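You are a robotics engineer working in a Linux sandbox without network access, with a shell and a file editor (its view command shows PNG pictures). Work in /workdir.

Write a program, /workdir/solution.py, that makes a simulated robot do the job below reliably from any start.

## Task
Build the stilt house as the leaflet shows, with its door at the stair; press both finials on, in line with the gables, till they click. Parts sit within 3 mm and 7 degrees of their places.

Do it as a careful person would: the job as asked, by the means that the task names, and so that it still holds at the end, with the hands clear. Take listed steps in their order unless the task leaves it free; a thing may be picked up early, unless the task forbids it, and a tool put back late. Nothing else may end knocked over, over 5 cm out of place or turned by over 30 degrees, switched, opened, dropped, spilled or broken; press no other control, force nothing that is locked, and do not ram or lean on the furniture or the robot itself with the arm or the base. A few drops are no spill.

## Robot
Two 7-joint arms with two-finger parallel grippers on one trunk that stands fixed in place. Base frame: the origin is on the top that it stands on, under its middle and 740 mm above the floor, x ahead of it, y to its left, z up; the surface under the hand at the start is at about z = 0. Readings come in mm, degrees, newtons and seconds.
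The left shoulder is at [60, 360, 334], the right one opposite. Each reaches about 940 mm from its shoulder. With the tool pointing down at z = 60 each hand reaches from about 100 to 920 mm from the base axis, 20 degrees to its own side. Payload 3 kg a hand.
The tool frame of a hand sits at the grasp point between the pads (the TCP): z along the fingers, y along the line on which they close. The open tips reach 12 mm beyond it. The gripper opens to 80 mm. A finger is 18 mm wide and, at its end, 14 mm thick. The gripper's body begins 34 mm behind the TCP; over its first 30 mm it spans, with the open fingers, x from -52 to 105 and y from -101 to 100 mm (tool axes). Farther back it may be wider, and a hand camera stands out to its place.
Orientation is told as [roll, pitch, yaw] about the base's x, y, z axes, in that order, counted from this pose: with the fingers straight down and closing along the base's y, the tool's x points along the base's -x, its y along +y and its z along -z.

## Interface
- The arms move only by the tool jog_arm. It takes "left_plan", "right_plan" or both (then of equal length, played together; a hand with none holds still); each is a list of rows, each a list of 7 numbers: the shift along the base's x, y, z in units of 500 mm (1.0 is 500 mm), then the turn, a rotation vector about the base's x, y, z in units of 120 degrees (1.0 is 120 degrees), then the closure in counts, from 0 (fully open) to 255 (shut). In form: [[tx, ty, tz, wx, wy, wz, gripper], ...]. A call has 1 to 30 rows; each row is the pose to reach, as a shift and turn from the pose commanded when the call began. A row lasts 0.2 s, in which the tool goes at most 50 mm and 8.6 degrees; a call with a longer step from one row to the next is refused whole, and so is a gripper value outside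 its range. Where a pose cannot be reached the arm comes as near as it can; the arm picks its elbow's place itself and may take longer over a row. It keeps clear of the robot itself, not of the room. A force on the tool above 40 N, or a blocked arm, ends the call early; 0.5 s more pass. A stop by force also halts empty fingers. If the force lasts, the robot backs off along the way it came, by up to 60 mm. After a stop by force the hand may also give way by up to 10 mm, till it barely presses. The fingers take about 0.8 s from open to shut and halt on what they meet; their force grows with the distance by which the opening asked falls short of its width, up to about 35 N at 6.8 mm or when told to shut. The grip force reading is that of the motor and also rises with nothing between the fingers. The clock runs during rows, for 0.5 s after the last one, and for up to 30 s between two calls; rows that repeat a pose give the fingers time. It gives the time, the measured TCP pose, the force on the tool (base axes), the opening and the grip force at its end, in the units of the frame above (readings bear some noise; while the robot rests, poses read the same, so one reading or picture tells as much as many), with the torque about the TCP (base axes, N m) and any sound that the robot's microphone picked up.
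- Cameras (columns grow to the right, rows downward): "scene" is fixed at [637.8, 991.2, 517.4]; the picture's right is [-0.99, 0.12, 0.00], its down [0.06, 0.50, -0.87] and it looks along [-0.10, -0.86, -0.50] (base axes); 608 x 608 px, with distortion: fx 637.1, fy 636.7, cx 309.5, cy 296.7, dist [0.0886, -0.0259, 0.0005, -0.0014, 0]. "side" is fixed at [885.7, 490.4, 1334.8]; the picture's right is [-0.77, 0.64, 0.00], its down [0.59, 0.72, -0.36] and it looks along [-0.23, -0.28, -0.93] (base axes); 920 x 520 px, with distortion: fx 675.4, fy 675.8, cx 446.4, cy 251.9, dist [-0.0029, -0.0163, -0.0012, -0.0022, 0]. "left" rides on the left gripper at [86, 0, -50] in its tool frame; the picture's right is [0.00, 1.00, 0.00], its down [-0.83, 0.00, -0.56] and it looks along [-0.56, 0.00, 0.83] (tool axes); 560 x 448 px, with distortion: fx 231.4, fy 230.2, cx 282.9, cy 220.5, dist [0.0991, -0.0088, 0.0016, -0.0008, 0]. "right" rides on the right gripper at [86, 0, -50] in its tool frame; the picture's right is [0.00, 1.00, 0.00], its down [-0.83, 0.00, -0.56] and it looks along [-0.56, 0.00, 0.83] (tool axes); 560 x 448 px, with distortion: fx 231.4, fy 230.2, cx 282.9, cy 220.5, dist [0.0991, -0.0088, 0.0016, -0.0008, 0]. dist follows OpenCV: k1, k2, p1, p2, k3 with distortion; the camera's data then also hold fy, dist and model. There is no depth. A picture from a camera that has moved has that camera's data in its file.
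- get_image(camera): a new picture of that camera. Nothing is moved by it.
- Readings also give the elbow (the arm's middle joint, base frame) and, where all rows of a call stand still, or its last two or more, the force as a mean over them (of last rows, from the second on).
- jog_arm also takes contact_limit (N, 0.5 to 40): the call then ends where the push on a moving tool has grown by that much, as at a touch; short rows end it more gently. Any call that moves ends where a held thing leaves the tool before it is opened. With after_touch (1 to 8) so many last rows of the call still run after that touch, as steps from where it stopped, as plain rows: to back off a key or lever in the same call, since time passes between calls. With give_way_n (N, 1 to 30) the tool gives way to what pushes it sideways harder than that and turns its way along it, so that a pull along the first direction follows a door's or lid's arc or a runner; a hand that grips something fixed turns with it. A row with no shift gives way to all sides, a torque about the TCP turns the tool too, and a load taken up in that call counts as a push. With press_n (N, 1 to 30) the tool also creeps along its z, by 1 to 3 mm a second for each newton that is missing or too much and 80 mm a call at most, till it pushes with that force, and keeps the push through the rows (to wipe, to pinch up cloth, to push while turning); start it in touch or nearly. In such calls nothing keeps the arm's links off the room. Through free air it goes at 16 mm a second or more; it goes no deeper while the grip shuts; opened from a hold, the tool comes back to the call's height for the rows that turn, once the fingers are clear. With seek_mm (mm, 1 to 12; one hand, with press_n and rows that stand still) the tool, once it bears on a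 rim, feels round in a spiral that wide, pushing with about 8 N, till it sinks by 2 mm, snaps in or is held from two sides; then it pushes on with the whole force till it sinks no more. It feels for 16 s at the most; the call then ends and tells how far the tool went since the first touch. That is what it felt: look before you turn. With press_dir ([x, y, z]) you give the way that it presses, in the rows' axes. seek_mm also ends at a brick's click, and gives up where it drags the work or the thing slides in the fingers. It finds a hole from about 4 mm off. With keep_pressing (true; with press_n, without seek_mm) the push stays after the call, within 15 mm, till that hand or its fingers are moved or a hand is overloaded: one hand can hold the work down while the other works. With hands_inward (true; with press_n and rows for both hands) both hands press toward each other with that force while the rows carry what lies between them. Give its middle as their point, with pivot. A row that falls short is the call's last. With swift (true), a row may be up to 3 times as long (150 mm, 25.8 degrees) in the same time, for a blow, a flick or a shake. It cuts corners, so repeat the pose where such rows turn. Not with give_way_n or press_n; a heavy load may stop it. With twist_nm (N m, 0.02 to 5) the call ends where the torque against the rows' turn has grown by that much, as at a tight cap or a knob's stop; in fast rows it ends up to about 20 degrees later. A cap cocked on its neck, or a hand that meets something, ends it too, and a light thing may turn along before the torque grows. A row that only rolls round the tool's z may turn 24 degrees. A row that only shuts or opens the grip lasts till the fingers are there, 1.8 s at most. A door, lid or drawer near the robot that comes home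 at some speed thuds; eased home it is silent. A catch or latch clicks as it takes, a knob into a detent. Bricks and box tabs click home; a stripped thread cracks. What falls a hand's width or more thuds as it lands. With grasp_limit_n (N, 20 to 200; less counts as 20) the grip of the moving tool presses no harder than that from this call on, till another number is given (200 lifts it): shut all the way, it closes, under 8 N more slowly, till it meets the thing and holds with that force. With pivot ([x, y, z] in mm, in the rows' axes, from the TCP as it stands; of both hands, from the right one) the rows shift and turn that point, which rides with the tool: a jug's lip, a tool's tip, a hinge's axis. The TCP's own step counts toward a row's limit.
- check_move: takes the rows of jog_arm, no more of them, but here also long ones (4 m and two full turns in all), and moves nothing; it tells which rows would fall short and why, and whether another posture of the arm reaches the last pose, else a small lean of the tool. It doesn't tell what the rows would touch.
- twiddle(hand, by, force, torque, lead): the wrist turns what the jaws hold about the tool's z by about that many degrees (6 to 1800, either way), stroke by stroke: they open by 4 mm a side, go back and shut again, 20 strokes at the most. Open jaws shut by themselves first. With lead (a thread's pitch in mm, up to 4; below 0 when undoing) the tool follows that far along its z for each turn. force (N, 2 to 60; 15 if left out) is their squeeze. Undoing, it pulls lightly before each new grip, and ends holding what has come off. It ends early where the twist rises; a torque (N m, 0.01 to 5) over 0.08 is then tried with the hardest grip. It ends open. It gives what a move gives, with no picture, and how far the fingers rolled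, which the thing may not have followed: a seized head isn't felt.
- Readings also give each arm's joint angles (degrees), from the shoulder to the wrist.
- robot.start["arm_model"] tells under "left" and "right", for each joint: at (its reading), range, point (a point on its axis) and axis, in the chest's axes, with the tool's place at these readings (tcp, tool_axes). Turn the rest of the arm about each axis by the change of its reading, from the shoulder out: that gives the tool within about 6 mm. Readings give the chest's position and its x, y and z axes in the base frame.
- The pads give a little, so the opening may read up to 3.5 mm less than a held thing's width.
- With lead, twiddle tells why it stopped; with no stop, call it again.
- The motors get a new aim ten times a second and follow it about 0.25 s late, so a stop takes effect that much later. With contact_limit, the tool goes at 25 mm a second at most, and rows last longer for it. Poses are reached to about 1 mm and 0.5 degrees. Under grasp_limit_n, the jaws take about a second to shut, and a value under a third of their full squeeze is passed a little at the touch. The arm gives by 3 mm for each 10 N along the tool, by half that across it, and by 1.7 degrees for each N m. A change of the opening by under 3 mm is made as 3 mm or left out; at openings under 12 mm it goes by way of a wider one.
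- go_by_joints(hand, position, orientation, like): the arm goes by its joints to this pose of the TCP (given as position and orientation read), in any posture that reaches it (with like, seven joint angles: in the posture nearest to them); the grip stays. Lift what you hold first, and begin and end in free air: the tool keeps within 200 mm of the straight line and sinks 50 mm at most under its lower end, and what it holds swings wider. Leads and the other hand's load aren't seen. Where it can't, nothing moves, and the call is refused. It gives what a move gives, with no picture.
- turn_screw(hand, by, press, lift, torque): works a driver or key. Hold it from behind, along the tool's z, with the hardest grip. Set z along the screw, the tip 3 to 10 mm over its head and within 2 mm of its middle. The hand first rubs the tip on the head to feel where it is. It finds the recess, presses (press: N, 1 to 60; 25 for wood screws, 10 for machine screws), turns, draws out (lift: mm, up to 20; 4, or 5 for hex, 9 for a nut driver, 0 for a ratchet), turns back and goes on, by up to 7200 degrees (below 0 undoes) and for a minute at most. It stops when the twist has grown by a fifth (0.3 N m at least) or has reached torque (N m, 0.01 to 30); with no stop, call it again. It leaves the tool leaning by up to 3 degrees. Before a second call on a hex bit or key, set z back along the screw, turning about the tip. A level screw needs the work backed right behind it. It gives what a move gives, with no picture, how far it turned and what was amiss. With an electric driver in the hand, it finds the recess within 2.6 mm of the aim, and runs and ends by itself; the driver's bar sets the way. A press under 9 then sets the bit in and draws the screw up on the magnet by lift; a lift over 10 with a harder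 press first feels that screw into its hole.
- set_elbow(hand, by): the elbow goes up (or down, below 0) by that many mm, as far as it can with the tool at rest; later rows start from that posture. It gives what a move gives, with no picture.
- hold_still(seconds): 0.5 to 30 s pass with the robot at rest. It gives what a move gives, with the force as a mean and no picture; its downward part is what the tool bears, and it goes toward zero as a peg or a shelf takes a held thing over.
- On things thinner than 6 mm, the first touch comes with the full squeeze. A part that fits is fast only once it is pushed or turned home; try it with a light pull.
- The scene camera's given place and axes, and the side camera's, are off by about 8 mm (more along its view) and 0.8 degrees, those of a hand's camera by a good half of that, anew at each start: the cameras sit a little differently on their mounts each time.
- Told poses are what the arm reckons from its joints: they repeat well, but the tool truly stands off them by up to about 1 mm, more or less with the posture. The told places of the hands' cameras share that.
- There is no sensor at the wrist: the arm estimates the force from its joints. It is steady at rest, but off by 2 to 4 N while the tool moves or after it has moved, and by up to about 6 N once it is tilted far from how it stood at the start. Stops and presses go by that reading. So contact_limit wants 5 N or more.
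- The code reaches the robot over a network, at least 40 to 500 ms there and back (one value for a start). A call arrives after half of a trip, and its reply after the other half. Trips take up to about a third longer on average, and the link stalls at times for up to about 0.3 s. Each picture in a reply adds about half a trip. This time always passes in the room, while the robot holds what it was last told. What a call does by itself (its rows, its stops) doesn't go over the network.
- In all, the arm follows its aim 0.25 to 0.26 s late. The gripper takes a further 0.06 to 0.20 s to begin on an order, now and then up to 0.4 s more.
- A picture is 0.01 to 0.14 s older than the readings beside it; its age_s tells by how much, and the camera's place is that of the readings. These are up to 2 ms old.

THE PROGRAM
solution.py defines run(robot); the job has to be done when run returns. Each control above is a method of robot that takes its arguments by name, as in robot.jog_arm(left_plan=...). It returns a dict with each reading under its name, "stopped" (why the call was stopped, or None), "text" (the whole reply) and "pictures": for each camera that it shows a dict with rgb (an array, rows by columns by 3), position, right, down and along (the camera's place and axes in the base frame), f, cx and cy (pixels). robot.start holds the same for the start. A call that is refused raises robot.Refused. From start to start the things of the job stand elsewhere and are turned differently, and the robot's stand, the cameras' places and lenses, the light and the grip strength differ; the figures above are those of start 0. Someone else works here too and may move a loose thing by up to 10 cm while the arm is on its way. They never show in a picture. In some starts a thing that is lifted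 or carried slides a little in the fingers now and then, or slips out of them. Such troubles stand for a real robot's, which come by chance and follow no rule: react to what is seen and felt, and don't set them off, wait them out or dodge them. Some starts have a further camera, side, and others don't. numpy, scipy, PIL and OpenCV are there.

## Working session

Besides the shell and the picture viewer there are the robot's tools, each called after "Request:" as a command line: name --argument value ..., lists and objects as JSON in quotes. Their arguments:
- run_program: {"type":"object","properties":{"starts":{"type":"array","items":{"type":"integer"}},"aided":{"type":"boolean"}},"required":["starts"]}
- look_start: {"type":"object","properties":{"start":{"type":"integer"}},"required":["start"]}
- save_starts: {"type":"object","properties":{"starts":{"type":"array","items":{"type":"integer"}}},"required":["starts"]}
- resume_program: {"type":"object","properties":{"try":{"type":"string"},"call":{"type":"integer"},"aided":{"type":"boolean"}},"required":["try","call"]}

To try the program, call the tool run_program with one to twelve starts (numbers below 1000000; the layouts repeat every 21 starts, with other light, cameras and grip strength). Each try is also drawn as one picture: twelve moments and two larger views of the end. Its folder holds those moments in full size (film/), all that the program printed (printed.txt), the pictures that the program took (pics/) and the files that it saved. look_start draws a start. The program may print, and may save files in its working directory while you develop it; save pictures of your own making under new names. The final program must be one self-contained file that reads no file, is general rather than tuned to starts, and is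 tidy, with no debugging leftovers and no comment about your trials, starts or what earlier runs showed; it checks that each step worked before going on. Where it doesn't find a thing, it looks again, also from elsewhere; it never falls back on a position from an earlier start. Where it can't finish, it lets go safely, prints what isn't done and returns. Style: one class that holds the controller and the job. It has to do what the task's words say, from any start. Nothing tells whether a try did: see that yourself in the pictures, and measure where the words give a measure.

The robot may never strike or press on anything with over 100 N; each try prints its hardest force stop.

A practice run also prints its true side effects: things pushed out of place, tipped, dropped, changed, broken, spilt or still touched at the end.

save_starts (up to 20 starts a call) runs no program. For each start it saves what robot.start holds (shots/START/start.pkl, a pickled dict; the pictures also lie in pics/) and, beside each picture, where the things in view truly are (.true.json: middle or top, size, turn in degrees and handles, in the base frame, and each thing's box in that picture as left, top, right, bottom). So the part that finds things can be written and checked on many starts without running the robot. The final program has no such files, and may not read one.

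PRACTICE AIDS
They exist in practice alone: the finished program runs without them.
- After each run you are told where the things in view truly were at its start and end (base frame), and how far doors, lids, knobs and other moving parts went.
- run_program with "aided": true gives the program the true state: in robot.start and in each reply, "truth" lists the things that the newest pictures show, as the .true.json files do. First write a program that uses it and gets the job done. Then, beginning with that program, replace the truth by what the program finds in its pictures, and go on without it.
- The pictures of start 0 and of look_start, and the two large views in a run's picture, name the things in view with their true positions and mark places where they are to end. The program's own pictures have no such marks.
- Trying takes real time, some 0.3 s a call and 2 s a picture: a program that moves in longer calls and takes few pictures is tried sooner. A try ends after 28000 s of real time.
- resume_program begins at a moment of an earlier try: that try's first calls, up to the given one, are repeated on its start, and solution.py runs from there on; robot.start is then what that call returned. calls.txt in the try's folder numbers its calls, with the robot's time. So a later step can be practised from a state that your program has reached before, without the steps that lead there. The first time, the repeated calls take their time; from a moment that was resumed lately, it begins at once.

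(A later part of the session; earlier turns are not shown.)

```bash
cd /workdir/dev; ls ../runs/027_start106/ ../runs/024_start93 ../runs/024_start88 | tr '\n' ' '; grep -A1 "slid too" ../runs/024_start{93,88,81,92}/log.txt; cat > t4.py <<'E'
from rp import *
np.set_printoptions(precision=1,suppress=True)
for cp in sys.argv[1:]:
  b=from_cp('/workdir/runs/'+cp)
  arm=[a for a in b.arms.values() if a.load][0]; th=arm.load
  seat=b.open_seats()[0]
  g=b.present_grasp(arm); print(cp,seat.kind)
  for goal in b.goals(seat):
    tool=goal@g.tool; things=b.standing(th)
    aw=b.awkwardness(arm,tool,95); 
    if aw==np.inf: continue
    room=b.room_at(th,goal,g,(3,5,8),0.5)
    if not room[1]: print('  awk',aw,'no room'); continue
    j=b.posture_for(arm,tool)
    st=b.stance(arm,tool,opening=room[1],load=th,grasp=inv(g.tool))
    print('  awk',round(float(aw)),'room',room,'j',j,j is not None and b.leeway(arm,j),'stance',bool(st),'access',bool(b.access(arm,th,goal,g,room[1])), st and round(b.link_gap(st,things),1))
E
python t4.py 027_start106/cp_276.pkl; grep -n "def posture_for" -B22 -A16 ../src/p3_arm.py
```

```text
../runs/024_start88: calls.txt cp_118.pkl cp_145.pkl cp_171.pkl cp_196.pkl cp_220.pkl cp_246.pkl cp_269.pkl cp_292.pkl cp_313.pkl cp_335.pkl cp_360.pkl cp_37.pkl cp_376.pkl cp_400.pkl cp_428.pkl cp_60.pkl cp_77.pkl cp_93.pkl film film.png log.txt pics printed.txt replay.pkl solution.py  ../runs/024_start93: calls.txt cp_114.pkl cp_138.pkl cp_147.pkl cp_158.pkl cp_177.pkl cp_200.pkl cp_220.pkl cp_239.pkl cp_263.pkl cp_283.pkl cp_340.pkl cp_342.pkl cp_374.pkl cp_38.pkl cp_395.pkl cp_403.pkl cp_415.pkl cp_432.pkl cp_459.pkl cp_489.pkl cp_66.pkl cp_92.pkl film film.png log.txt pics printed.txt replay.pkl solution.py  ../runs/027_start106/: calls.txt cp_102.pkl cp_125.pkl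 cp_151.pkl cp_173.pkl cp_196.pkl cp_221.pkl cp_242.pkl cp_266.pkl cp_276.pkl cp_304.pkl cp_326.pkl cp_34.pkl cp_353.pkl cp_373.pkl cp_403.pkl cp_433.pkl cp_59.pkl cp_79.pkl film film.png log.txt pics printed.txt replay.pkl solution.py ../runs/024_start93/log.txt:Trying again: the finial has slid too far in the fingers.
../runs/024_start93/log.txt-== finial 12 @call 403 t=687
--
../runs/024_start88/log.txt:Trying again: the stilt has slid too far in the fingers.
../runs/024_start88/log.txt-== stilt 1 @call 77 t=156
--
../runs/024_start81/log.txt:Trying again: the finial has slid too far in the fingers.
../runs/024_start81/log.txt-== finial 13 @call 381 t=635
--
../runs/024_start92/log.txt:Trying again: the finial has slid too far in the fingers.
../runs/024_start92/log.txt-== finial 13 @call 367 t=654
027_start106/cp_276.pkl stair
  awk 35 room (np.float64(67.14537811279297), 48) j [  21.8   22.7   12.5  136.1 -120.1   28.   -33.6] 37.8522314061598 stance False access False None
43-
44-    def solve(self, arm, goal, joints, rounds=8):
45-        """Joint angles near the given ones that reach a pose, or None."""
46-        low, high = arm.limits[:, 0] + 2, arm.limits[:, 1] - 2
47-        for _ in range(rounds):
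48-            tool, points, axes = self.chain(arm, joints)
49-            shift, turn = self.difference(tool, goal)
50-            if norm(shift) < 1 and norm(turn) < 0.5:
51-                return joints
52-            error = np.concatenate([shift / 300, np.radians(turn)])
53-            error *= min(1, 0.5 / norm(error))
54-            rates = np.hstack([np.cross(axes, tool[:3, 3] - points) / 300, axes]).T
55-            for _ in range(2):
56-                step = np.degrees(rates.T @ np.linalg.solve(rates @ rates.T + 1e-3 * np.eye(6),
57-                                                            error))
58-                stuck = ((joints <= low) & (step < 0)) | ((joints >= high) & (step > 0))
59-                if not stuck.any():
60-                    break
61-                rates[:, stuck] = 0
62-            joints = np.clip(joints + step, low, high)
63-        return None
64-
65:    def posture_for(self, arm, goal):
66-        """Joint angles for a pose, found from the plain posture that faces it."""
67-        x, y, _ = goal[:3, 3] - 200 * goal[:3, 2] - arm.points[0]
68-        joints = np.array([np.degrees(np.arctan2(y, x)) * arm.axes[0, 2], 10, 0, 125, 0, 45, 0])
69-        tool, _, axes = self.chain(arm, joints)
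70-        twist = self.twist(tool, goal) * np.sign(axes[6, 2])
71-        middle = arm.limits[6].mean()
72-        joints[6] = np.clip((twist - middle + 180) % 360 - 180 + middle, *arm.limits[6])
73-        return self.solve(arm, goal, joints, rounds=25)
74-
75-    @staticmethod
76-    def twist(start, end):
77-        """The part about the vertical of the turn between two poses."""
78-        turn = end[..., :2, :3] @ start[:2, :3].T
79-        return np.degrees(np.arctan2(turn[..., 1, 0] - turn[..., 0, 1], turn[..., 0, 0] + turn[..., 1, 1]))
80-
81-    def link_balls(self, arm):
```

```bash
cd /workdir; cat src/p1_geometry.py; sed -n 1,94p src/p2_shapes.py; grep -n "def free_share" -A22 src/p5_views.py; cat dev/ed.py
```

```text
    # ------------------------------------------------------------------ geometry

    @staticmethod
    def pose(place=(0, 0, 0), turn=(0, 0, 0)):
        """The pose with this place and this rotation vector; both may be stacks."""
        place, turn = np.broadcast_arrays(np.asarray(place, float), np.asarray(turn, float))
        result = np.zeros(place.shape[:-1] + (4, 4))
        result[..., :3, :3] = Rotation.from_rotvec(np.radians(turn)).as_matrix()
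        result[..., :3, 3] = place
        result[..., 3, 3] = 1
        return result

    @staticmethod
    def carry(pose, points):
        """Points of a pose's own frame in the outer frame."""
        return points @ pose[:3, :3].T + pose[:3, 3]

    @staticmethod
    def difference(start, end):
        """The shift and the rotation vector that lead from one pose to another."""
        turn = cv2.Rodrigues(end[:3, :3] @ start[:3, :3].T)[0].ravel()
        return end[:3, 3] - start[:3, 3], np.degrees(turn)

    @staticmethod
    def unit(vectors):
        return vectors / (norm(vectors, axis=-1, keepdims=True) + 1e-9)

    @staticmethod
    def lean(pose, axis=(0, 0, 1)):
        """The angle between a pose's z and an axis."""
        return np.degrees(np.arccos(np.clip(pose[..., :3, 2] @ axis, -1, 1)))

    def moved(self, pose, shift=(0, 0, 0), turn=(0, 0, 0)):
        """A pose turned about its own origin and shifted, both in the outer axes."""
        result = self.pose(turn=turn) @ pose
        result[..., :3, 3] = pose[..., :3, 3] + shift
        return result

    def raised(self, pose, height):
        return self.moved(pose, (0, 0, height))

    def spun(self, yaw):
        return self.pose(turn=(0, 0, yaw))

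    @staticmethod
    def rectangle(x, y, width, height):
        return np.array([[-1, -1], [1, -1], [1, 1], [-1, 1]]) * (width / 2, height / 2) + (x, y)

    @staticmethod
    def oval(x, y, radii, corners=16):
        angles = np.arange(corners) * 2 * np.pi / corners
        return np.column_stack([np.cos(angles), np.sin(angles)]) * radii + (x, y)

    def rounded(self, width, height, radius):
        middles = self.rectangle(0, 0, width - 2 * radius, height - 2 * radius)
        points = np.vstack([self.oval(x, y, radius) for x, y in middles])
        return points[ConvexHull(points).vertices]

    @staticmethod
    def on_plane(outline, level, axis=2):
        return np.insert(np.asarray(outline, float), axis, level, axis=1)

    def prism(self, outline, low, high, axis=2):
        return np.vstack([self.on_plane(outline, level, axis) for level in (low, high)])

    def turned(self, profile, x=0, y=0):
        """The corners of a round solid, from pairs of radius and height."""
        return np.vstack([self.on_plane(self.oval(x, y, radius), z) for radius, z in profile])

    @staticmethod
    def depth_in(planes, points):
        """How deep points lie in a convex solid; negative outside."""
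        return -(planes[:, :3] @ points.T + planes[:, 3:]).max(axis=0)

    # ------------------------------------------------------------------ the parts' shapes

    def make_shape(self, solids, paint, lines=(), step=1.5, symmetry=1, **facts):
        """Samples the edges and the skin of a union of convex solids.

        paint names the colour at a point with a normal; lines are outlines on the faces,
        each with its face's normal; facts are kept with the shape.
        """
        hulls = [ConvexHull(corners) for corners in solids]
        planes = [np.unique(hull.equations.round(4), axis=0) for hull in hulls]
        edges, skin = [], []
        for index, hull in enumerate(hulls):
            others = planes[:index] + planes[index + 1:]
            edges.append(self.outer_edges(hull, others, step))
            skin.append(self.outer_skin(hull, others, 2 * step))
        for outline, normal in lines:
            ends = np.roll(outline, -1, axis=0) if len(outline) > 2 else outline[1:]
            edges += [self.edge_samples(a, b, normal, normal, step) for a, b in zip(outline, ends)]
        edges, skin = (self.random.permutation(np.vstack(rows)) for rows in (edges, skin))
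        colours = np.array([self.COLOURS.index(paint(row[:3], row[3:])) for row in skin])
        painted = np.nonzero(colours)[0]
        ranks = [np.count_nonzero(colours[:k] == colours[k]) for k in painted]
        spots = painted[np.argsort(ranks, kind="stable")]
        corners = np.vstack(solids)
        low, high = corners.min(axis=0), corners.max(axis=0)
        return Record(planes=planes, edges=edges, skin=skin[spots], colours=colours[spots],
                      corners=corners,
                      cloud=np.float32(np.vstack([corners, edges[:, :3], skin[:, :3]]).T.copy()),
                      step=step,
                      middle=(low + high) / 2, half=(high - low) / 2,
                      radius=norm(high - low) / 2, grasps=None,
                      twins=[self.spun(360 * k / symmetry) for k in range(symmetry)], **facts)

    def edge_samples(self, start, end, normal, other_normal, step):
        """Rows of point, direction and the normals of the two faces that meet there."""
        count = max(1, round(norm(end - start) / step))
        points = start + np.outer((np.arange(count) + 0.5) / count, end - start)
        rest = np.concatenate([self.unit(end - start), normal, other_normal])
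        return np.hstack([points, np.tile(rest, (count, 1))])

    def covered(self, solids, points):
        return np.any([self.depth_in(planes, points) > 0 for planes in solids]
                      + [np.zeros(len(points), bool)], axis=0)

    def outer_edges(self, hull, others, step):
        """A solid's edges, without those that are buried or where a face goes on flat."""
        normals, rows = hull.equations[:, :3], []
        for face, neighbours in enumerate(hull.neighbors):
            for corner, other in enumerate(neighbours):
                if other > face and normals[face] @ normals[other] < 0.9999:
                    start, end = hull.points[np.delete(hull.simplices[face], corner)]
                    rows.append(self.edge_samples(start, end, normals[face], normals[other], step))
        rows = np.vstack(rows)
        points, first, second = rows[:, :3], rows[:, 6:9], rows[:, 9:]
        keep = ~(self.covered(others, points + 0.2 * first)
                 & self.covered(others, points + 0.2 * second))
        for face, other in ((first, second), (second, first)):
            beyond = points + 0.5 * self.unit(other - face * (face * other).sum(1)[:, None])
            keep &= (self.covered(others, beyond + 0.1 * face)
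                     | ~self.covered(others, beyond - 0.1 * face))
        return rows[keep]

    def some_faces(self, hull, count):
        """Faces of a solid, drawn by lot in keeping with their sizes."""
        triangles = hull.points[hull.simplices]
        areas = norm(np.cross(*(triangles[:, k] - triangles[:, 0] for k in (1, 2))), axis=1)
        return self.random.choice(len(areas), count, p=areas / areas.sum())

    def outer_skin(self, hull, others, step):
        """Rows of point and normal, strewn over the free faces of a solid."""
        faces = self.some_faces(hull, int(hull.area / step ** 2))
        shares = self.random.dirichlet((1, 1, 1), len(faces))
        points = np.einsum("nk,nkd->nd", shares, hull.points[hull.simplices[faces]])
        normals = hull.equations[faces, :3]
        return np.hstack([points, normals])[~self.covered(others, points + 0.2 * normals)]

    def make_shapes(self):
        return {"board": self.board_shape(), "stilt": self.stilt_shape(),
                "floor": self.floor_shape(), "window wall": self.wall_shape(door=False),
                "door wall": self.wall_shape(door=True), "gable": self.gable_shape(),
                "jar": self.jar_shape(), "stair": self.stair_shape(), "roof": self.roof_shape(),
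                "finial": self.finial_shape(), "leaflet": self.leaflet_shape(),
                "stilt rack": self.rack_shape(178, 30, 18), "wall rack": self.rack_shape(197, 104, 16)}

    def rack_shape(self, length, width, height):
        solids = [self.prism(self.rectangle(0, 0, length, width), 4, height),
                  self.prism(self.rectangle(0, 0, length + 20, width + 20), 0, 4)]
        return self.make_shape(solids, lambda *_: "pale", step=2)

    def on_top(self, outlines, height, up=1.0):
        return [(self.on_plane(outline, height), np.array([0, 0, up])) for outline in outlines]

    def on_both_faces(self, outlines):
        return [(self.on_plane(outline, 2.5 * side, 1), np.array([0, side, 0.0]))
96:    def free_share(self, origin, points, things):
97-        """The share of each way from the origin to a point at which it first enters a thing."""
98-        free = np.full(len(points), np.inf)
99-        for thing in things:
100-            ball = np.append(self.middle(thing), thing.shape.radius)
101-            near = self.ball_entry(ball[None], origin, points) < 1
102-            near |= norm(ball[:3] - origin) < ball[3]
103-            if near.any():
104-                entry = self.solid_entry(thing.pose, thing.shape.planes, origin, points[near])
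105-                free[near] = np.minimum(free[near], entry)
106-        return free
107-
108-    def middle(self, thing):
109-        return self.carry(thing.pose, thing.shape.middle)
110-
111-    def travelled(self, thing, start):
112-        """How far any corner of a thing is from where it was at an earlier pose."""
113-        return norm(self.carry(thing.pose, thing.shape.corners) - self.carry(start, thing.shape.corners), axis=1).max()
114-
115-    def lowest(self, thing):
116-        return self.carry(thing.pose, thing.shape.corners)[:, 2].min()
117-
118-    # ------------------------------------------------------------------ laying shapes over edges
def sub(f,a,b):
    import glob
    f=glob.glob(f'/workdir/src/{f}*')[0] if '/' not in f else f
    s=open(f).read(); assert s.count(a)==1,(f,a,s.count(a)); open(f,'w').write(s.replace(a,b))
def method(f,name,new):
    """replaces a whole method (or deletes it)"""
    import glob,re
    f=glob.glob(f'/workdir/src/{f}*')[0]; s=open(f).read()
    m=re.search(r'(    @staticmethod\n)?    def '+name+r'\(.*?(?=\n    (def |@|# ---)|\n\ndef |\Z)',s,re.S); assert m,name
    new=new.strip('\n'); open(f,'w').write(s[:m.start()]+(new+'\n'+s[m.end():] if new else s[m.end()+1:]))
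```

```bash
cd /workdir; grep -h -B1 "is not where it was" runs/0[12]*/log.txt | grep MISS | cut -c1-80; echo; grep -h "confirm m" runs/02[47]*/log.txt | awk '{print substr($3,2,3)}' | sort | uniq -c | tr '\n' ' '; cat src/p6_search.py | sed -n 95,225p
```

```text
 [387] MISS finial by lose m0.20 at [534.  391.1   8. ] 
 [379] MISS board by lose m0.17 at [582.9  79.4   8.6] 
 [350] MISS finial by lose m0.00 at [261.4 480.2   7.2] 
 [293] MISS stair by lose m0.06 at [546.6 594.4  28.4] 
 [425] MISS finial by lose m0.25 at [537.9 452.7   8. ] 
 [468] MISS finial by lose m0.00 at [539.6 420.1   8. ] 
 [143] MISS floor by lose m0.09 at [551.  333.3  18. ] 
 [267] MISS stair by lose m0.01 at [664.2 525.3  28.2] 
 [174] MISS door wall by lose m0.32 at [ 612.9 -109.9   37.5] 
 [195] MISS door wall by lose m0.32 at [ 613.  -109.4   37.9] 
 [311] MISS door wall by lose m0.16 at [539.8 480.1  29.1] 
 [447] MISS finial by lose m0.00 at [539.9 390.1   8. ] 

      2 0.3      24 0.4      67 0.5      43 0.6     111 0.7      88 0.8      12 0.9             inside &= self.shown(edges, origins)
            along = seen[:, :3, :3] @ edges[:, 3:6].T
            right, down = (along[:, k] * points[..., 2] - along[:, 2] * points[..., k] for k in (0, 1))
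            direction = np.round(np.arctan2(down, right) * 8 / np.pi).astype(int)
            edge += (edge_map[direction % 8, y, x] * inside).sum(axis=1) / 255
            edged += inside.sum(axis=1)
        return (tint / (tinted + 2)).mean(axis=1) ** (1 / (1 + level)) * edge / (edged + 0.08 * len(edges))

    def alike(self, shape, pose, poses):
        """Which of the poses are about the same as the first."""
        shifts = norm((poses - pose)[:, :3] @ np.append(shape.middle, 1), axis=1)
        return (shifts < 4 + 0.08 * shape.radius) & (norm((poses - pose)[:, :3, :3], axis=(1, 2)) < 0.7)

    def best_poses(self, shape, poses, scores, count):
        best, scores = [], scores.copy()
        while len(best) < count and scores.max() > 0:
            best.append(poses[scores.argmax()])
            scores[self.alike(shape, best[-1], poses)] = 0
        return np.array(best).reshape(-1, 4, 4)

    def narrow_down(self, shape, poses, views, things, spread, brood=40):
        """The few best of many poses, after trying others about them within a shrinking spread."""
        depths = [self.depths(view, things) for view in views]
        for level, count, scale in ((0, 30, 1), (0, 20, 0.6), (0, 12, 0.35), (1, 8, 0.17), (1, 4, 0)):
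            if len(poses):
                scores = np.concatenate([self.scores(shape, part, views, depths, level)
                                         for part in np.array_split(poses, len(poses) // 500 + 1)])
                poses = self.best_poses(shape, poses, scores, count)
            if len(poses) and scale:
                middles = np.repeat(poses @ self.pose(shape.middle), brood, axis=0)
                poses = np.vstack([poses, self.scattered(middles, spread * scale) @ self.pose(-shape.middle)])
        return poses

    def scattered(self, poses, spread):
        changes = self.random.normal(size=(len(poses), 6)) @ spread.T
        return self.moved(poses, changes[:, :3], changes[:, 3:])

    def merit(self, thing, views):
        """How well a thing's edges and colours show where it is taken to be, from 0 to 1."""
        others = [thing] + self.without(self.things, [thing])
        shape, hits, total, matches, counts = thing.shape, 0, 10, 0, 0
        skin, colours = shape.skin[:200], shape.colours[:200]
        groups = (colours[:, None] == np.unique(colours)).astype(float)
        for view in views:
            _, pixels, normals, weights = self.visible_edges(view, thing, others)
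            if len(pixels) < 5:
                continue
            gaps, strengths = self.nearest_edge(view, pixels, normals, 2)
            hits += weights @ (np.clip((strengths - 3) / 6, 0, 1) * np.exp(-(gaps / 0.9) ** 2))
            total += weights.sum()
            points = self.carry(thing.pose, skin[:, :3])
            pixels = self.project(view, self.carry(inv(self.camera(view)), points))
            origin = (inv(thing.pose) @ self.camera(view))[:3, 3]
            inside = self.in_picture(view, pixels) & (self.sight(view, points, others) > 1)
            inside &= self.facing(skin[:, :3], skin[:, 3:], origin) > 0.3
            x, y = np.round(pixels * inside[:, None]).astype(int).T
            self.maps(view)
            matches += (view.tints[colours, y, x] & inside) @ groups
            counts += inside @ groups
        return hits / total * np.sqrt(np.mean((matches + 0.5) / (counts + 1)))

    def on_level(self, shift, turn):
        """The spread of a thing that lies on a level top."""
        return self.spread((shift, shift, 0.4), (0.1, 0.1, turn))

    @staticmethod
    def on_table(places):
        return (places[:, 0] > 80) & (places[:, 0] < 900) & (abs(places[:, 1] - 150) < 620)

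    def may_lie(self, thing):
        """Whether a thing would rest on something without reaching into anything."""
        others, shape = self.without(self.things, [thing]), thing.shape
        points = self.carry(thing.pose, shape.skin[:200, :3] - 2 * shape.skin[:200, 3:])
        lowest = self.lowest(thing)
        if lowest < -4 or any(self.covered(each.shape.planes, self.carry(inv(each.pose), points)).mean() > 0.22
                              for each in others):
            return False
        below = self.carry(self.raised(thing.pose, -6), shape.cloud.T)
        return lowest < 17 or any(self.covered(each.shape.planes, self.carry(inv(each.pose), below)).any()
                                  for each in others)

    def may_hold(self, thing):
        """Whether a part, if a hand has it, lies between the pads and does not reach into the hand."""
        if not (arm := self.holder(thing)):
            return True
        boxes = self.hand_boxes(arm.width)
        return (self.box_gap(boxes[:2], arm.tool, [thing]) < 3
                and self.box_gap(boxes[4:] + ((3,), (-3,)), arm.tool, [thing]) > 0)

    def find(self, kind, views, rests, near=None, level=True):
        """The best thing of a kind that the views show and that is not known yet, with its merit.

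        It lies in one of the rests, exactly so if level; near is a place and a distance from it.
        """
        shape, best, best_merit = self.shapes[kind], None, 0
        poses = np.vstack([self.guesses(shape, rests, view, 2500 if level else 7000) for view in views])
        places = poses[:, :3] @ np.append(shape.middle, 1)
        poses = poses[self.on_table(places) & (not near or norm(places[:, :2] - near[0][:2], axis=1) < near[1])]
        turn = min(20, 500 / shape.radius)
        spread = self.spread((7, 7, 0), (0, 0, turn)) if level else self.spread(6, 1.3 * turn)
        for pose in self.narrow_down(shape, poses, views, self.things, spread, 40 if level else 120):
            thing = self.make_thing(kind, pose)
            self.fit(views, [([thing], self.on_level(3, 6) if level else self.spread(3, 6))], (3, 2, 2, 1.5))
            merit = self.merit(thing, views) if self.may_lie(thing) else 0
            if merit > best_merit:
                best, best_merit = thing, merit
        return best, best_merit

    def shrunk(self, view, thing):
        """A fixed copy of a view with fewer pixels, if a thing is so near that it shows very large."""
        scale = min(1, norm(self.camera(view)[:3, 3] - self.middle(thing)) / 170)
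        return self.changed(view, image=cv2.resize(view.image, None, fx=scale, fy=scale, interpolation=cv2.INTER_AREA),
                            focus=view.focus * scale, centre=(view.centre + 0.5) * scale - 0.5,
                            maps=view.maps if scale == 1 else None, play=0)

    def search_about(self, thing, views, pivot, spread, slack, count=900):
        """Moves a thing to where the views show it best, and tells its merit there.

        It is sought within a spread about a pivot's pose, and then fitted within the slack.
        """
        start, tried, views = thing.pose, [], [self.shrunk(view, thing) for view in views]
        poses = self.scattered(np.repeat(pivot[None], count, axis=0), spread) @ inv(pivot) @ start
        others = self.without(self.things, [thing])
        found = self.narrow_down(thing.shape, poses, views, others, spread * 9 / np.sqrt(count))
        for bonus, pose in zip((1.2, 1, 1, 1), (start, *found)):
            thing.pose = pose
            self.fit([self.changed(view) for view in views], [([thing], slack)])
            merit = self.merit(thing, views) if self.may_hold(thing) else 0
            tried.append((bonus * merit, merit, thing.pose))
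        _, merit, thing.pose = max(tried, key=lambda each: each[0])
        return merit
```

```bash
cd /workdir/dev; cat > e.py <<'E'
from ed import *
method('p8','room_at','''
    def room_at(self, thing, pose, grasp, slacks, held):
        """A cost for how tight and how blind it is to come down on a part at a pose, and the best opening.

        A part that is held already is taken as it sits, even if it touches the hand.
        """
        tool, things, least = pose @ grasp.tool, self.standing(thing), 0.5 if held else 2
        part, best = self.changed(thing, pose=pose), (np.inf, None)
        for slack in slacks:
            opening, gap = min(grasp.width + 2 * slack, self.FULL_OPENING), np.inf
            for height in (0, 12, 30, 60):
                passing, own = self.over(tool, height), [] if held and not height else [part]
                gap = min(gap, self.hand_gap(passing, opening, things, most=10))
                if gap < least or self.box_gap(self.hand_boxes(opening), passing, own, most=2) < 0.9 * least:
                    break
            else:
                best = min(best, (max(0, 9 - gap) ** 2 + 1.5 * (slacks[-1] - slack), opening))
            if gap < least:
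                break
        cost, opening = best
        if opening:
            camera = self.carry(self.raised(tool, 12), self.CAMERA_PLACE)
            points = self.carry(self.raised(pose, 12), thing.shape.skin[:40, :3])
            cost += 300 * max(0, np.mean(self.free_share(camera, points, things) < 1) - 0.15)
        return cost, opening
''')
sub('p8','''                    tightness, opening = self.once(known, key, self.room_at, thing, pose, grasp, slacks,
                                                   0.5 if arm.load else 2)
''','''                    tightness, opening = self.once(known, key, self.room_at, thing, pose, grasp, slacks,
                                                   bool(arm.load))
''')
sub('p8','''        way = self.follow(stance, self.line(tool, top))
        if (way and min(self.link_gap(each, things) for each in [stance] + way) >= self.TRAVEL_GAP
''','''        way, least = self.follow(stance, self.line(tool, top)), self.TRAVEL_GAP - 2 * bool(arm.load)
        if (way and min(self.link_gap(each, things) for each in [stance] + way) >= least
''')
method('p7','stance','''
    def stance(self, arm, tool, **changes):
        """An arm as it would stand with its tool at a pose, or None if it does not reach it.

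        An arm that holds a part may go a little farther than one that has yet to choose its grip.
        """
        shift, turn = self.difference(arm.tool, tool)
        near, grace = arm.load and norm(shift) < 120 and norm(turn) < 20, 2 * bool(arm.load)
        joints = self.solve(arm, tool, arm.joints, 15) if near else self.posture_for(arm, tool)
        if joints is None or self.leeway(arm, joints) < (2.5 if near else 5 - grace):
            return None
        strain = max(14 - abs(arm.limits[6] - joints[6]).min(), abs(joints[2]) - 40, abs(joints[4]) - 120)
        return self.changed(arm, tool=tool, joints=joints, **changes) if near or strain < 2 * grace else None
''')
sub('p91','access = self.way_in(thing, plan.pose)','access = self.way_in(thing, self.raised(plan.pose, 3))')
sub('p91','''        if merit < self.LEAST_MERIT:
            self.lose(thing, "is not where it was")''','''        if merit < (0.2 if thing.astray else 0.3):
            self.lose(thing, "is not where it was")''')
sub('p8','''    # ------------------------------------------------------------------ from hand to hand
''','''    # ------------------------------------------------------------------ drawing a fallen part out

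    def presses(self, thing):
        """Arms and tool poses with room to set shut fingers on top of a part; the handiest first."""
        points, things, found = self.carry(thing.pose, thing.shape.cloud.T), self.standing(thing), []
        for offset in [(0, 0), *self.oval(0, 0, 0.45 * thing.shape.radius, 8)]:
            spot = self.middle(thing)[:2] + offset
            below = points[norm(points[:, :2] - spot, axis=1) < 9, 2]
            if not len(below):
                continue
            for yaw, lean in itertools.product(range(0, 360, 20), (0, 20, -20, 40, -40, 60)):
                tool = self.spun(yaw) @ self.pose(turn=(0, lean, 0)) @ self.TOOL_DOWN
                tips = self.carry(tool, np.array([(-9.5, 0, 12), (9.5, 0, 12)]))
                tips = tips[tips[:, 2] < tips[:, 2].min() + 1]
                tool = self.moved(tool, (*spot, below.max()) - tips.mean(axis=0))
                if all(self.hand_gap(self.over(tool, height), 0, things, 6) > 3 for height in (0, 12, 30, 60)):
                    found += [(self.awkwardness(arm, tool, 65) + 2 * norm(offset), arm, tool)
                              for arm in self.arms.values()]
        return [(arm, tool) for _, arm, tool in sorted(found, key=lambda each: each[0])]

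    def collides(self, thing, pose):
        points = self.carry(pose, thing.shape.cloud.T[::2])
        return any(self.covered(other.shape.planes, self.carry(inv(other.pose), points)).any()
                   for other in self.standing(thing))

    def slides(self, thing):
        """Poses to which a part is free to slide and where it can be gripped; first those on the table."""
        goals = []
        for heading in range(0, 360, 20):
            for length in range(5, 151, 5):
                pose = self.moved(thing.pose, length * self.spun(heading)[:3, 0])
                middle = self.carry(pose, thing.shape.middle)
                if self.collides(thing, self.raised(pose, 3)) or self.beyond_table(middle[:2]) > 40:
                    break
                if length % 30 == 0:
                    with self.supposing([thing], pose):
                        goals.append((length + 200 * (self.lowest(thing, self.landed(thing)) > 2), self.landed(thing)))
        for _, goal in sorted(goals, key=lambda each: each[0]):
            with self.supposing([thing], goal):
                free = self.plan_move(thing, [goal])
            if free:
                yield goal

    def plan_drag(self, thing):
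        """A way to slide a part to where it can be gripped, with shut fingers pressed on it; or None."""
        presses, things, known = self.presses(thing), self.standing(thing), {}
        for goal in itertools.islice(self.slides(thing), 12 * bool(presses)):
            shift = (goal - thing.pose)[:3, 3]
            for k, (arm, tool) in enumerate(presses[:150]):
                poses = self.line(tool, self.moved(tool, shift * (1, 1, 0)), 10) + [self.moved(tool, shift)]
                if all(self.hand_gap(pose, 0, things, 6) > 3 for pose in poses):
                    grasp = Record(tool=inv(thing.pose) @ tool, width=0)
                    start = self.once(known, k, self.access, arm, thing, thing.pose, grasp, 0)
                    end = start and self.access(arm, thing, goal, grasp, 0)
                    if end and self.keeps_to(start.low, [end.low]):
                        return Record(arm=arm, grasp=grasp, pick=start, place=end, cost=0)
        return None

    # ------------------------------------------------------------------ from hand to hand
''')
sub('p8','''        spots = spots[(spots @ self.table[:, :2].T + self.table[:, 2]).max(axis=1) < 15]
''','''        spots = spots[self.beyond_table(spots) < 15]
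''')
sub('p8','''    def free_spots(self''','''    def beyond_table(self, spots):
        """How far spots lie outside the part of the table that the things first stood on."""
        return (spots @ self.table[:, :2].T + self.table[:, 2]).max(axis=-1)

    def free_spots(self''')
sub('p8','''                    with self.supposing([thing], pose):
                        goals.append((length + 200 * (self.lowest(thing, self.landed(thing)) > 2), self.landed(thing)))
''','''                    with self.supposing([thing], pose):
                        thing.pose = self.landed(thing)
                        goals.append((length + 200 * (self.lowest(thing) > 2), thing.pose))
''')
sub('p91','''    def hand_over(self, plan):''','''    def drag(self, thing, plan):
        """Slides a part along with shut fingers pressed on its top, and then looks for it."""
        arm, shift = plan.arm, (plan.place.low.tool - plan.pick.low.tool)[:3, 3] * (1, 1, 0)
        self.approach(plan)
        self.confirm(thing, [self.look(arm)])
        top, out, tool = (self.over(thing.pose @ plan.grasp.tool, height) for height in (plan.pick.rise, 29, 0))
        self.glide(arm, top)
        self.jog(arm, self.line(top, out, 10) + self.line(out, self.raised(tool, -4), 4), contact_limit=6)
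        strokes = int(norm(shift) / 55) + 1
        for _ in range(strokes if norm((arm.tool - tool)[:, 3]) < 8 else 0):
            if not self.glide(arm, self.moved(arm.tool, shift / strokes), 3, press_n=4, press_dir=[0, 0, -1]):
                break
        thing.pose = self.moved(thing.pose, (arm.tool - tool)[:3, 3])
        self.lift(arm, plan.place.rise)
        self.lose(thing, "had to be drawn out")

    def hand_over(self, plan):''')
sub('p92','''        elif not self.clear_neighbour(thing, goals):''','''        elif thing.astray and (plan := self.plan_drag(thing)):
            self.drag(thing, plan)
        elif not self.clear_neighbour(thing, goals):''')
sub('p92','seat.mishaps > 7','seat.mishaps > 11')
E
python e.py; cat > t5.py <<'E'
from rp import *
np.set_printoptions(precision=1,suppress=True)
for cp in sys.argv[1:]:
  b=from_cp('/workdir/runs/'+cp)
  seat=b.open_seats()[0]; th=b.candidates(seat)[0]; t0=time.time()
  print(cp,th.kind,b.middle(th),b.holder(th) and 'held', len(b.presses(th)), time.time()-t0)
  p=b.plan_move(th,b.goals(seat)); print('direct',bool(p))
  if p or b.holder(th): continue
  p=b.plan_drag(th); print(time.time()-t0)
  if p: print(p.arm.name,p.pick.low.tool[:3,3],p.place.low.tool[:3,3],b.lean(p.pick.low.tool,(0,0,-1)),p.pick.rise,p.place.rise)
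E
ls ../runs/027_start105 | tr '\n' ' '; python t5.py 027_start118/cp_237.pkl 027_start106/cp_276.pkl 027_start105/cp_381.pkl 027_start105/cp_170.pkl
```

```text
calls.txt cp_100.pkl cp_119.pkl cp_145.pkl cp_156.pkl cp_170.pkl cp_174.pkl cp_189.pkl cp_195.pkl cp_212.pkl cp_237.pkl cp_252.pkl cp_260.pkl cp_274.pkl cp_308.pkl cp_311.pkl cp_324.pkl cp_36.pkl cp_360.pkl cp_370.pkl cp_381.pkl cp_394.pkl cp_398.pkl cp_58.pkl cp_80.pkl film film.png log.txt pics printed.txt replay.pkl solution.py 027_start118/cp_237.pkl gable [492.4 156.  229.2] held 648 0.5249738693237305
direct True
027_start106/cp_276.pkl stair [446.6 569.7  68.7] held 1936 1.4918732643127441
direct True
027_start105/cp_381.pkl gable [ 447.4 -110.4   58.9] None 606 0.6557607650756836
direct True
027_start105/cp_170.pkl window wall [ 579.6 -116.4   19.1] None 24 0.5746350288391113
direct False
3.1860415935516357
right [ 579.6 -116.4   33.6] [ 564.6 -142.4   33.4] 0.0 90 110
```

```bash
cd /workdir/dev; sed -i 's/^  seat=b.open_seats()\[0\]; th=/  b.things+=b.missing; b.missing=[]\n  seat=b.open_seats()[0]; th=/' t5.py; python t5.py 027_start105/cp_381.pkl 027_start105/cp_394.pkl; grep -n "^ *38[0-2]\|^38[0-2]" ../runs/027_start105/calls.txt | cut -c1-150
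```

```text
027_start105/cp_381.pkl gable [490.   -6.5  21.2] None 48 0.6412656307220459
direct False
2.66133189201355
left [474.3  15.4  38.3] [504.3 -36.5  36. ] 20.00000000000001 140 110
027_start105/cp_394.pkl gable [489.9  -6.4  21.2] None 48 0.6268250942230225
direct False
2.6345462799072266
left [474.2  15.5  38.2] [504.2 -36.4  35.7] 20.000000000000068 140 110
380:380 650.8 s jog_arm
381:381 650.8 s get_image
382:382 655.0 s jog_arm
```

```bash
cd /workdir; cat >> dev/logs.py <<'E'
wrap('drag', before=lambda s, t, p: print(f' [{s.robot.n}] drag {t.kind} from', s.middle(t), 'by', (p.place.low.tool - p.pick.low.tool)[:3, 3]))
wrap('glide', lambda s, r, c, arm, *a, **k: k.get('press_n') and print('  stroke', r, arm.tool[:3, 3], arm.force))
def go_on(s): s.things += s.missing; s.missing = []; B.run(s)
E
dev/build.sh dev "RESUME='/workdir/runs/027_start105/cp_381.pkl'\nMAIN=go_on\nLIMIT=9"
```

```text
(no output)
```

Request:
resume_program --try "027_start105" --call 381

```text
start 105: the program ran to its end; ended at 773 s after 60 calls; force stops 0; side effects: none; picture: runs/028_start105/film.png
truly, at the start (base frame, mm): garden board middle [557.0, 97.0, 9.0], turned -162.0 degrees; stilt middle [592.0, -245.0, 42.0], turned 90.0 degrees; stilt middle [544.0, -245.0, 42.0], turned 90.0 degrees; stilt middle [496.0, -245.0, 42.0], turned 90.0 degrees; stilt middle [448.0, -245.0, 42.0], turned 90.0 degrees; house floor middle [618.0, 347.0, 18.0], turned 59.0 degrees; window wall middle [558.0, -110.0, 37.0], turned 90.0 degrees; door wall middle [613.0, -110.0, 37.0], turned 90.0 degrees; gable middle [503.0, -110.0, 58.0], turned 90.0 degrees; gable middle [448.0, -110.0, 58.0], turned 90.0 degrees; tiled stair middle [703.0, 481.0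, 29.0], turned 53.0 degrees; model jar middle [622.0, 570.0, 17.0], turned -62.0 degrees; house roof middle [447.0, 314.0, 45.0], turned 90.0 degrees; crossed finial middle [426.0, 436.0, 8.0], turned -115.0 degrees; crossed finial middle [316.0, 353.0, 8.0], turned 172.0 degrees; leaflet middle [224.0, 53.0, 133.0], turned 102.0 degrees
truly, at the end (base frame, mm): garden board middle [557.0, 97.0, 9.0], turned -161.0 degrees; stilt middle [613.0, 70.0, 42.0], turned 109.0 degrees; stilt middle [529.0, 41.0, 42.0], turned 108.0 degrees; stilt middle [599.0, 109.0, 42.0], turned 19.0 degrees; stilt middle [516.0, 81.0, 42.0], turned 19.0 degrees; house floor middle [565.0, 75.0, 84.0], turned 19.0 degrees; window wall middle [576.0, 42.0, 95.0], turned -161.0 degrees; door wall middle [554.0, 109.0, 95.0], turned 19.0 degrees; gable middle [499.0, -20.0, 21.0], turned -89.0 degrees; gable middle [448.0, -110.0, 58.0], turned 90.0 degrees; tiled stair middle [703.0, 481.0, 29.0], turned 53.0 degrees; model jar middle [622.0, 570.0, 17.0], turned -62.0 degrees; house roof middle [447.0, 314.0, 45.0], turned 90.0 degrees; crossed finial middle [426.0, 436.0, 8.0], turned -115.0 degrees; crossed finial middle [316.0, 353.0, 8.0], turned 172.0 degrees
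Trying again: the gable had to be drawn out.
Trying again: the gable cannot be gripped.
Trying again: the gable cannot be gripped.
Not done, since the gable cannot be gripped. Not in place: gable, gable.
END clock 773 cpu 22 real 113 calls 60
MISHAPS [('gable', 13)] OPEN ['gable', 'gable']
```

```bash
cd /workdir; cut -c1-200 runs/028_start105/log.txt; ls runs/028_start105; cd dev; cat > pics.py <<'E'
"""pics.py run lo hi: mosaic of the pictures taken"""
from rp import *
run,R,SN=records(sys.argv[1]); ims=[];L=[]
for n in range(int(sys.argv[2]),min(len(R),int(sys.argv[3])+1)):
    name,kw,rep=R[n]
    if name=='get_image': ims.append(cv2.resize(decode(rep)['pictures'][kw['camera']]['rgb'],None,fx=.8,fy=.8,interpolation=cv2.INTER_AREA)); L.append(str(n))
mosaic(ims[:6],'/workdir/v/a.png',cols=3,labels=L[:6])
E
python pics.py 028_start105 4 30
```

```text
== gable 7 @call 3 t=652
 [3] drag gable from [490.   -6.5  21.2] by [ 30.  -52.   -2.3]
 plan left c0 w0 lean 20/20 open 0/0
 [11] confirm m0.81 [ 0.4  1.7 -0.2] [-0. -0.  0.]
 press 4 F [-0.7  3.3  5.1] [ 14.9 -26.1   0.5] 0.0 False
  stroke True [489.1  -9.   34.3] [-0.7  3.3  5.1]
 press 4 F [1.4 1.6 3.3] [ 14.9 -25.6   0.7] 0.0 False
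  stroke True [504.  -34.6  35. ] [1.4 1.6 3.3]
 [17] MISS gable by lose m0.81 at [519.8 -56.6  17.9] 
Trying again: the gable had to be drawn out.
   find level=True 0.51 (array([499., -21.,  18.]), [-1.0, -0.0, -0.0])
   find level=False 0.83 (array([499., -21.,  21.]), [-1.0, -0.02, 0.03])
  [27] best place gable m0.83 views 3 [498.8 -20.9  21.3] [-1.0, -0.02, 0.03]
  [32] best place gable m0.83 views 5 [498.8 -21.   21.4] [-1.0, -0.02, 0.03]
  check stil 0.44/83 stil 0.37/84 stil 0.47/63 floo 0.82/1391 wind 0.79/1361 boar 0.75/1348 gabl 0.60/1369 door 0.68/1559
== gable 7 @call 32 t=714
 [32] MISS gable by lose m0.79 at [498.8 -21.   21.4] 
Trying again: the gable cannot be gripped.
  [39] best place gable m0.84 views 3 [499.  -21.1  21.4] [-1.0, -0.02, 0.03]
  [44] best place gable m0.83 views 5 [499.  -21.2  21.5] [-1.0, -0.02, 0.02]
  check stil 0.38/70 stil 0.35/84 stil 0.51/54 floo 0.81/1536 wind 0.82/1320 boar 0.74/1337 gabl 0.69/1405 door 0.75/1503
== gable 7 @call 44 t=737
 [44] MISS gable by lose m0.79 at [499.  -21.2  21.5] 
Trying again: the gable cannot be gripped.
  [51] best place gable m0.83 views 3 [498.8 -21.2  21.7] [-1.0, -0.02, 0.03]
  [56] best place gable m0.82 views 5 [498.8 -21.   21.4] [-1.0, -0.02, 0.03]
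  check stil 0.40/70 stil 0.40/82 stil 0.44/54 floo 0.79/1532 wind 0.82/1299 boar 0.72/1338 gabl 0.64/1404 door 0.68/1500
== gable 7 @call 56 t=762
 [56] MISS gable by lose m0.79 at [498.8 -21.   21.4] 
Not done, since the gable cannot be gripped. Not in place: gable, gable.
END clock 773 cpu 22 real 113 calls 60
MISHAPS [('gable', 13)] OPEN ['gable', 'gable']
calls.txt
cp_17.pkl
cp_3.pkl
cp_32.pkl
cp_44.pkl
cp_56.pkl
cp_60.pkl
film
film.png
log.txt
pics
printed.txt
replay.pkl
solution.py
```

View /workdir/v/a.png

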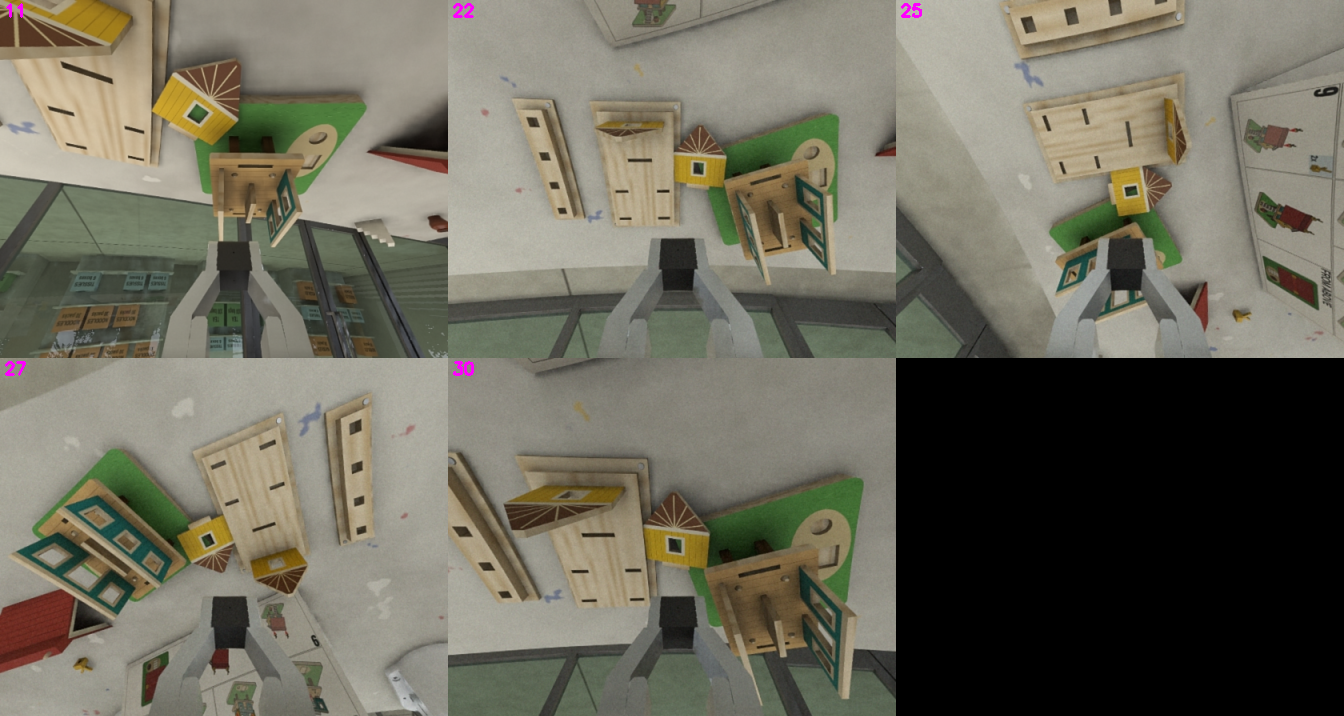

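```bash
cd /workdir/dev; cat > t6.py <<'E'
from rp import *
np.set_printoptions(precision=1,suppress=True)
b=from_cp('/workdir/runs/'+sys.argv[1]); b.things+=b.missing; b.missing=[]
seat=b.open_seats()[0]; th=b.candidates(seat)[0]
P=b.presses(th); print(len(P))
for heading in range(0,360,20):
    out=[]
    for length in range(5,201,5):
        pose=b.moved(th.pose,length*b.spun(heading)[:3,0]); m=b.carry(pose,th.shape.middle)
        if b.collides(th,b.raised(pose,3)): out.append('X'); break
        if length%30==0:
            with b.supposing([th],pose):
                th.pose=b.landed(th); out.append(f'{length}:z{b.lowest(th):.0f} t{b.beyond_table(m[:2]):.0f} {"G" if b.plan_move(th,[th.pose]) else "-"}')
    print(heading,*out,sep=' | ')
for t in b.things: print(t.kind,b.middle(t))
E
python t6.py 028_start105/cp_32.pkl
```

```text
32
0 | X
20 | 30:z6 t-100 - | X
40 | X
60 | X
80 | X
100 | X
120 | X
140 | X
160 | X
180 | X
200 | X
220 | X
240 | X
260 | X
280 | X
300 | X
320 | X
340 | X
leaflet [221.9  52.8 132.2]
wall rack [ 529.6 -110.5    8.3]
stilt [529.   40.   42.1]
stilt [599.1 107.7  42.3]
stilt [515.7  80.5  42.6]
stilt [612.4  67.8  42. ]
stilt rack [ 519.6 -245.9    9.4]
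finial [315.6 352.7   8.3]
stair [703.2 480.7  28.5]
floor [564.6  74.   84.4]
roof [446.9 314.   45.4]
jar [622.2 570.3  16.5]
finial [425.5 435.6   8.1]
window wall [575.9  40.2  95.5]
board [556.8  95.7   9.3]
gable [ 447.4 -110.4   58.9]
door wall [553.5 107.6  95.5]
gable [498.8 -21.   21.4]
```

```bash
cd /workdir/dev; cat > e.py <<'E'
from ed import *
method('p8','collides','''
    def collides(self, thing, pose, others):
        points = self.carry(pose, thing.shape.cloud.T[::2])
        return any(self.covered(other.shape.planes, self.carry(inv(other.pose), points)).any() for other in others)

    def laid_flat(self, thing):
        """The pose of a part on the table right below it, on the side that it has most nearly down."""
        axes = np.vstack([thing.pose[:3, :3].T, -thing.pose[:3, :3].T])
        turn = Rotation.align_vectors((0, 0, 1), axes[axes[:, 2].argmax()])[0].as_rotvec(degrees=True)
        return self.lying_poses(thing, self.middle(thing)[:2], self.pose(turn=turn) @ thing.pose)[0]
''')
method('p8','slides','''
    def slides(self, thing):
        """Poses to which a part is free to slide and where it can be gripped; first those on the table.

        It may slide off the board or a rack, but not onto one.
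        """
        things, flat, goals = self.standing(thing), self.laid_flat(thing), []
        ledges = [each for each in things if each.kind in ("board", *self.RACKS)]
        below = [each for each in ledges if self.collides(thing, self.raised(thing.pose, -4), [each])]
        for heading in range(0, 360, 20):
            for length in range(5, 211, 5):
                shift = length * self.spun(heading)[:3, 0]
                high, low = (self.moved(pose, shift + (0, 0, 3)) for pose in (thing.pose, flat))
                if (self.collides(thing, high, self.without(things, below))
                        or self.collides(thing, low, self.without(ledges, below))
                        or self.beyond_table((self.middle(thing) + shift)[:2]) > 60):
                    break
                if length % 30 == 0:
                    aloft = self.collides(thing, self.raised(low, -2), things)
                    goals.append((length + 300 * aloft, self.moved(thing.pose if aloft else flat, shift)))
        for _, goal in sorted(goals, key=lambda each: each[0]):
            with self.supposing([thing], goal):
                free = self.plan_move(thing, [goal])
            if free:
                yield goal
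''')
method('p8','plan_drag','''
    def plan_drag(self, thing):
        """A way to slide a part to where it can be gripped, with shut fingers pressed on it; or None."""
        presses, things, known = self.presses(thing), self.standing(thing), {}
        for goal in itertools.islice(self.slides(thing), 12 * bool(presses)):
            shift = self.carry(goal, thing.shape.middle) - self.middle(thing)
            for k, (arm, tool) in enumerate(presses[:150]):
                poses = self.line(tool, self.moved(tool, shift * (1, 1, 0)), 10) + [self.moved(tool, shift)]
                if all(self.hand_gap(pose, 0, things, 6) > 3 for pose in poses):
                    grasp = Record(tool=inv(thing.pose) @ tool, width=0)
                    start = self.once(known, k, self.access, arm, thing, thing.pose, grasp, 0)
                    end = start and self.access(arm, thing, self.moved(thing.pose, shift), grasp, 0)
                    if end and self.keeps_to(start.low, [end.low]):
                        return Record(arm=arm, grasp=grasp, pick=start, place=end, cost=0)
        return None
''')
E
python e.py; python t5.py 027_start105/cp_381.pkl 028_start105/cp_32.pkl 027_start105/cp_170.pkl
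```

```text
027_start105/cp_381.pkl gable [490.   -6.5  21.2] None 48 0.7335999011993408
direct False
1.418168306350708
028_start105/cp_32.pkl gable [498.8 -21.   21.4] None 32 0.6922144889831543
direct False
3.9891719818115234
left [503.3 -19.3  41. ] [ 578.3 -149.2   41. ] 19.999999999999975 130 40
027_start105/cp_170.pkl window wall [ 579.6 -116.4   19.1] None 24 0.6196367740631104
direct False
3.530663013458252
right [ 579.6 -116.4   33.6] [ 564.6 -142.4   33.6] 0.0 90 110
```

```bash
cd /workdir/dev; cat > t6.py <<'E'
from rp import *
np.set_printoptions(precision=1,suppress=True)
b=from_cp('/workdir/runs/'+sys.argv[1]); b.things+=b.missing; b.missing=[]
seat=b.open_seats()[0]; thing=b.candidates(seat)[0]
things, flat = b.standing(thing), b.laid_flat(thing)
ledges = [each for each in things if each.kind in ("board", *b.RACKS)]
below = [each for each in ledges if b.collides(thing, b.raised(thing.pose, -4), [each])]
print([e.kind for e in below])
for heading in range(0,360,20):
    out=[]
    for length in range(5,211,5):
        shift = length * b.spun(heading)[:3, 0]
        high, low = (b.moved(pose, shift + (0, 0, 3)) for pose in (thing.pose, flat))
        hit=[e.kind for e in b.without(things,below) if b.collides(thing,high,[e])]+[e.kind+'L' for e in b.without(ledges,below) if b.collides(thing,low,[e])]
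        if hit: out.append(f'{length} {hit}'); break
        if length%30==0:
            aloft = b.collides(thing, b.raised(low, -2), things); g=b.moved(thing.pose if aloft else flat, shift); t=b.beyond_table((b.middle(thing)+shift)[:2])
            with b.supposing([thing],g): out.append(f'{length}:{"A" if aloft else "T"} t{t:.0f} {"G" if b.plan_move(thing,[g]) else "-"}')
    print(heading,*out,sep=' | ')
E
python t6.py 027_start105/cp_381.pkl
```

```text
['board']
0 | 5 ['wall rackL']
20 | 5 ['wall rackL']
40 | 5 ['wall rackL']
60 | 5 ['wall rackL']
80 | 5 ['wall rackL']
100 | 5 ['wall rackL']
120 | 5 ['wall rackL']
140 | 5 ['wall rackL']
160 | 5 ['wall rackL']
180 | 5 ['wall rackL']
200 | 5 ['wall rackL']
220 | 5 ['wall rackL']
240 | 5 ['wall rackL']
260 | 5 ['wall rackL']
280 | 5 ['wall rackL']
300 | 5 ['wall rackL']
320 | 5 ['wall rackL']
340 | 5 ['wall rackL']
```

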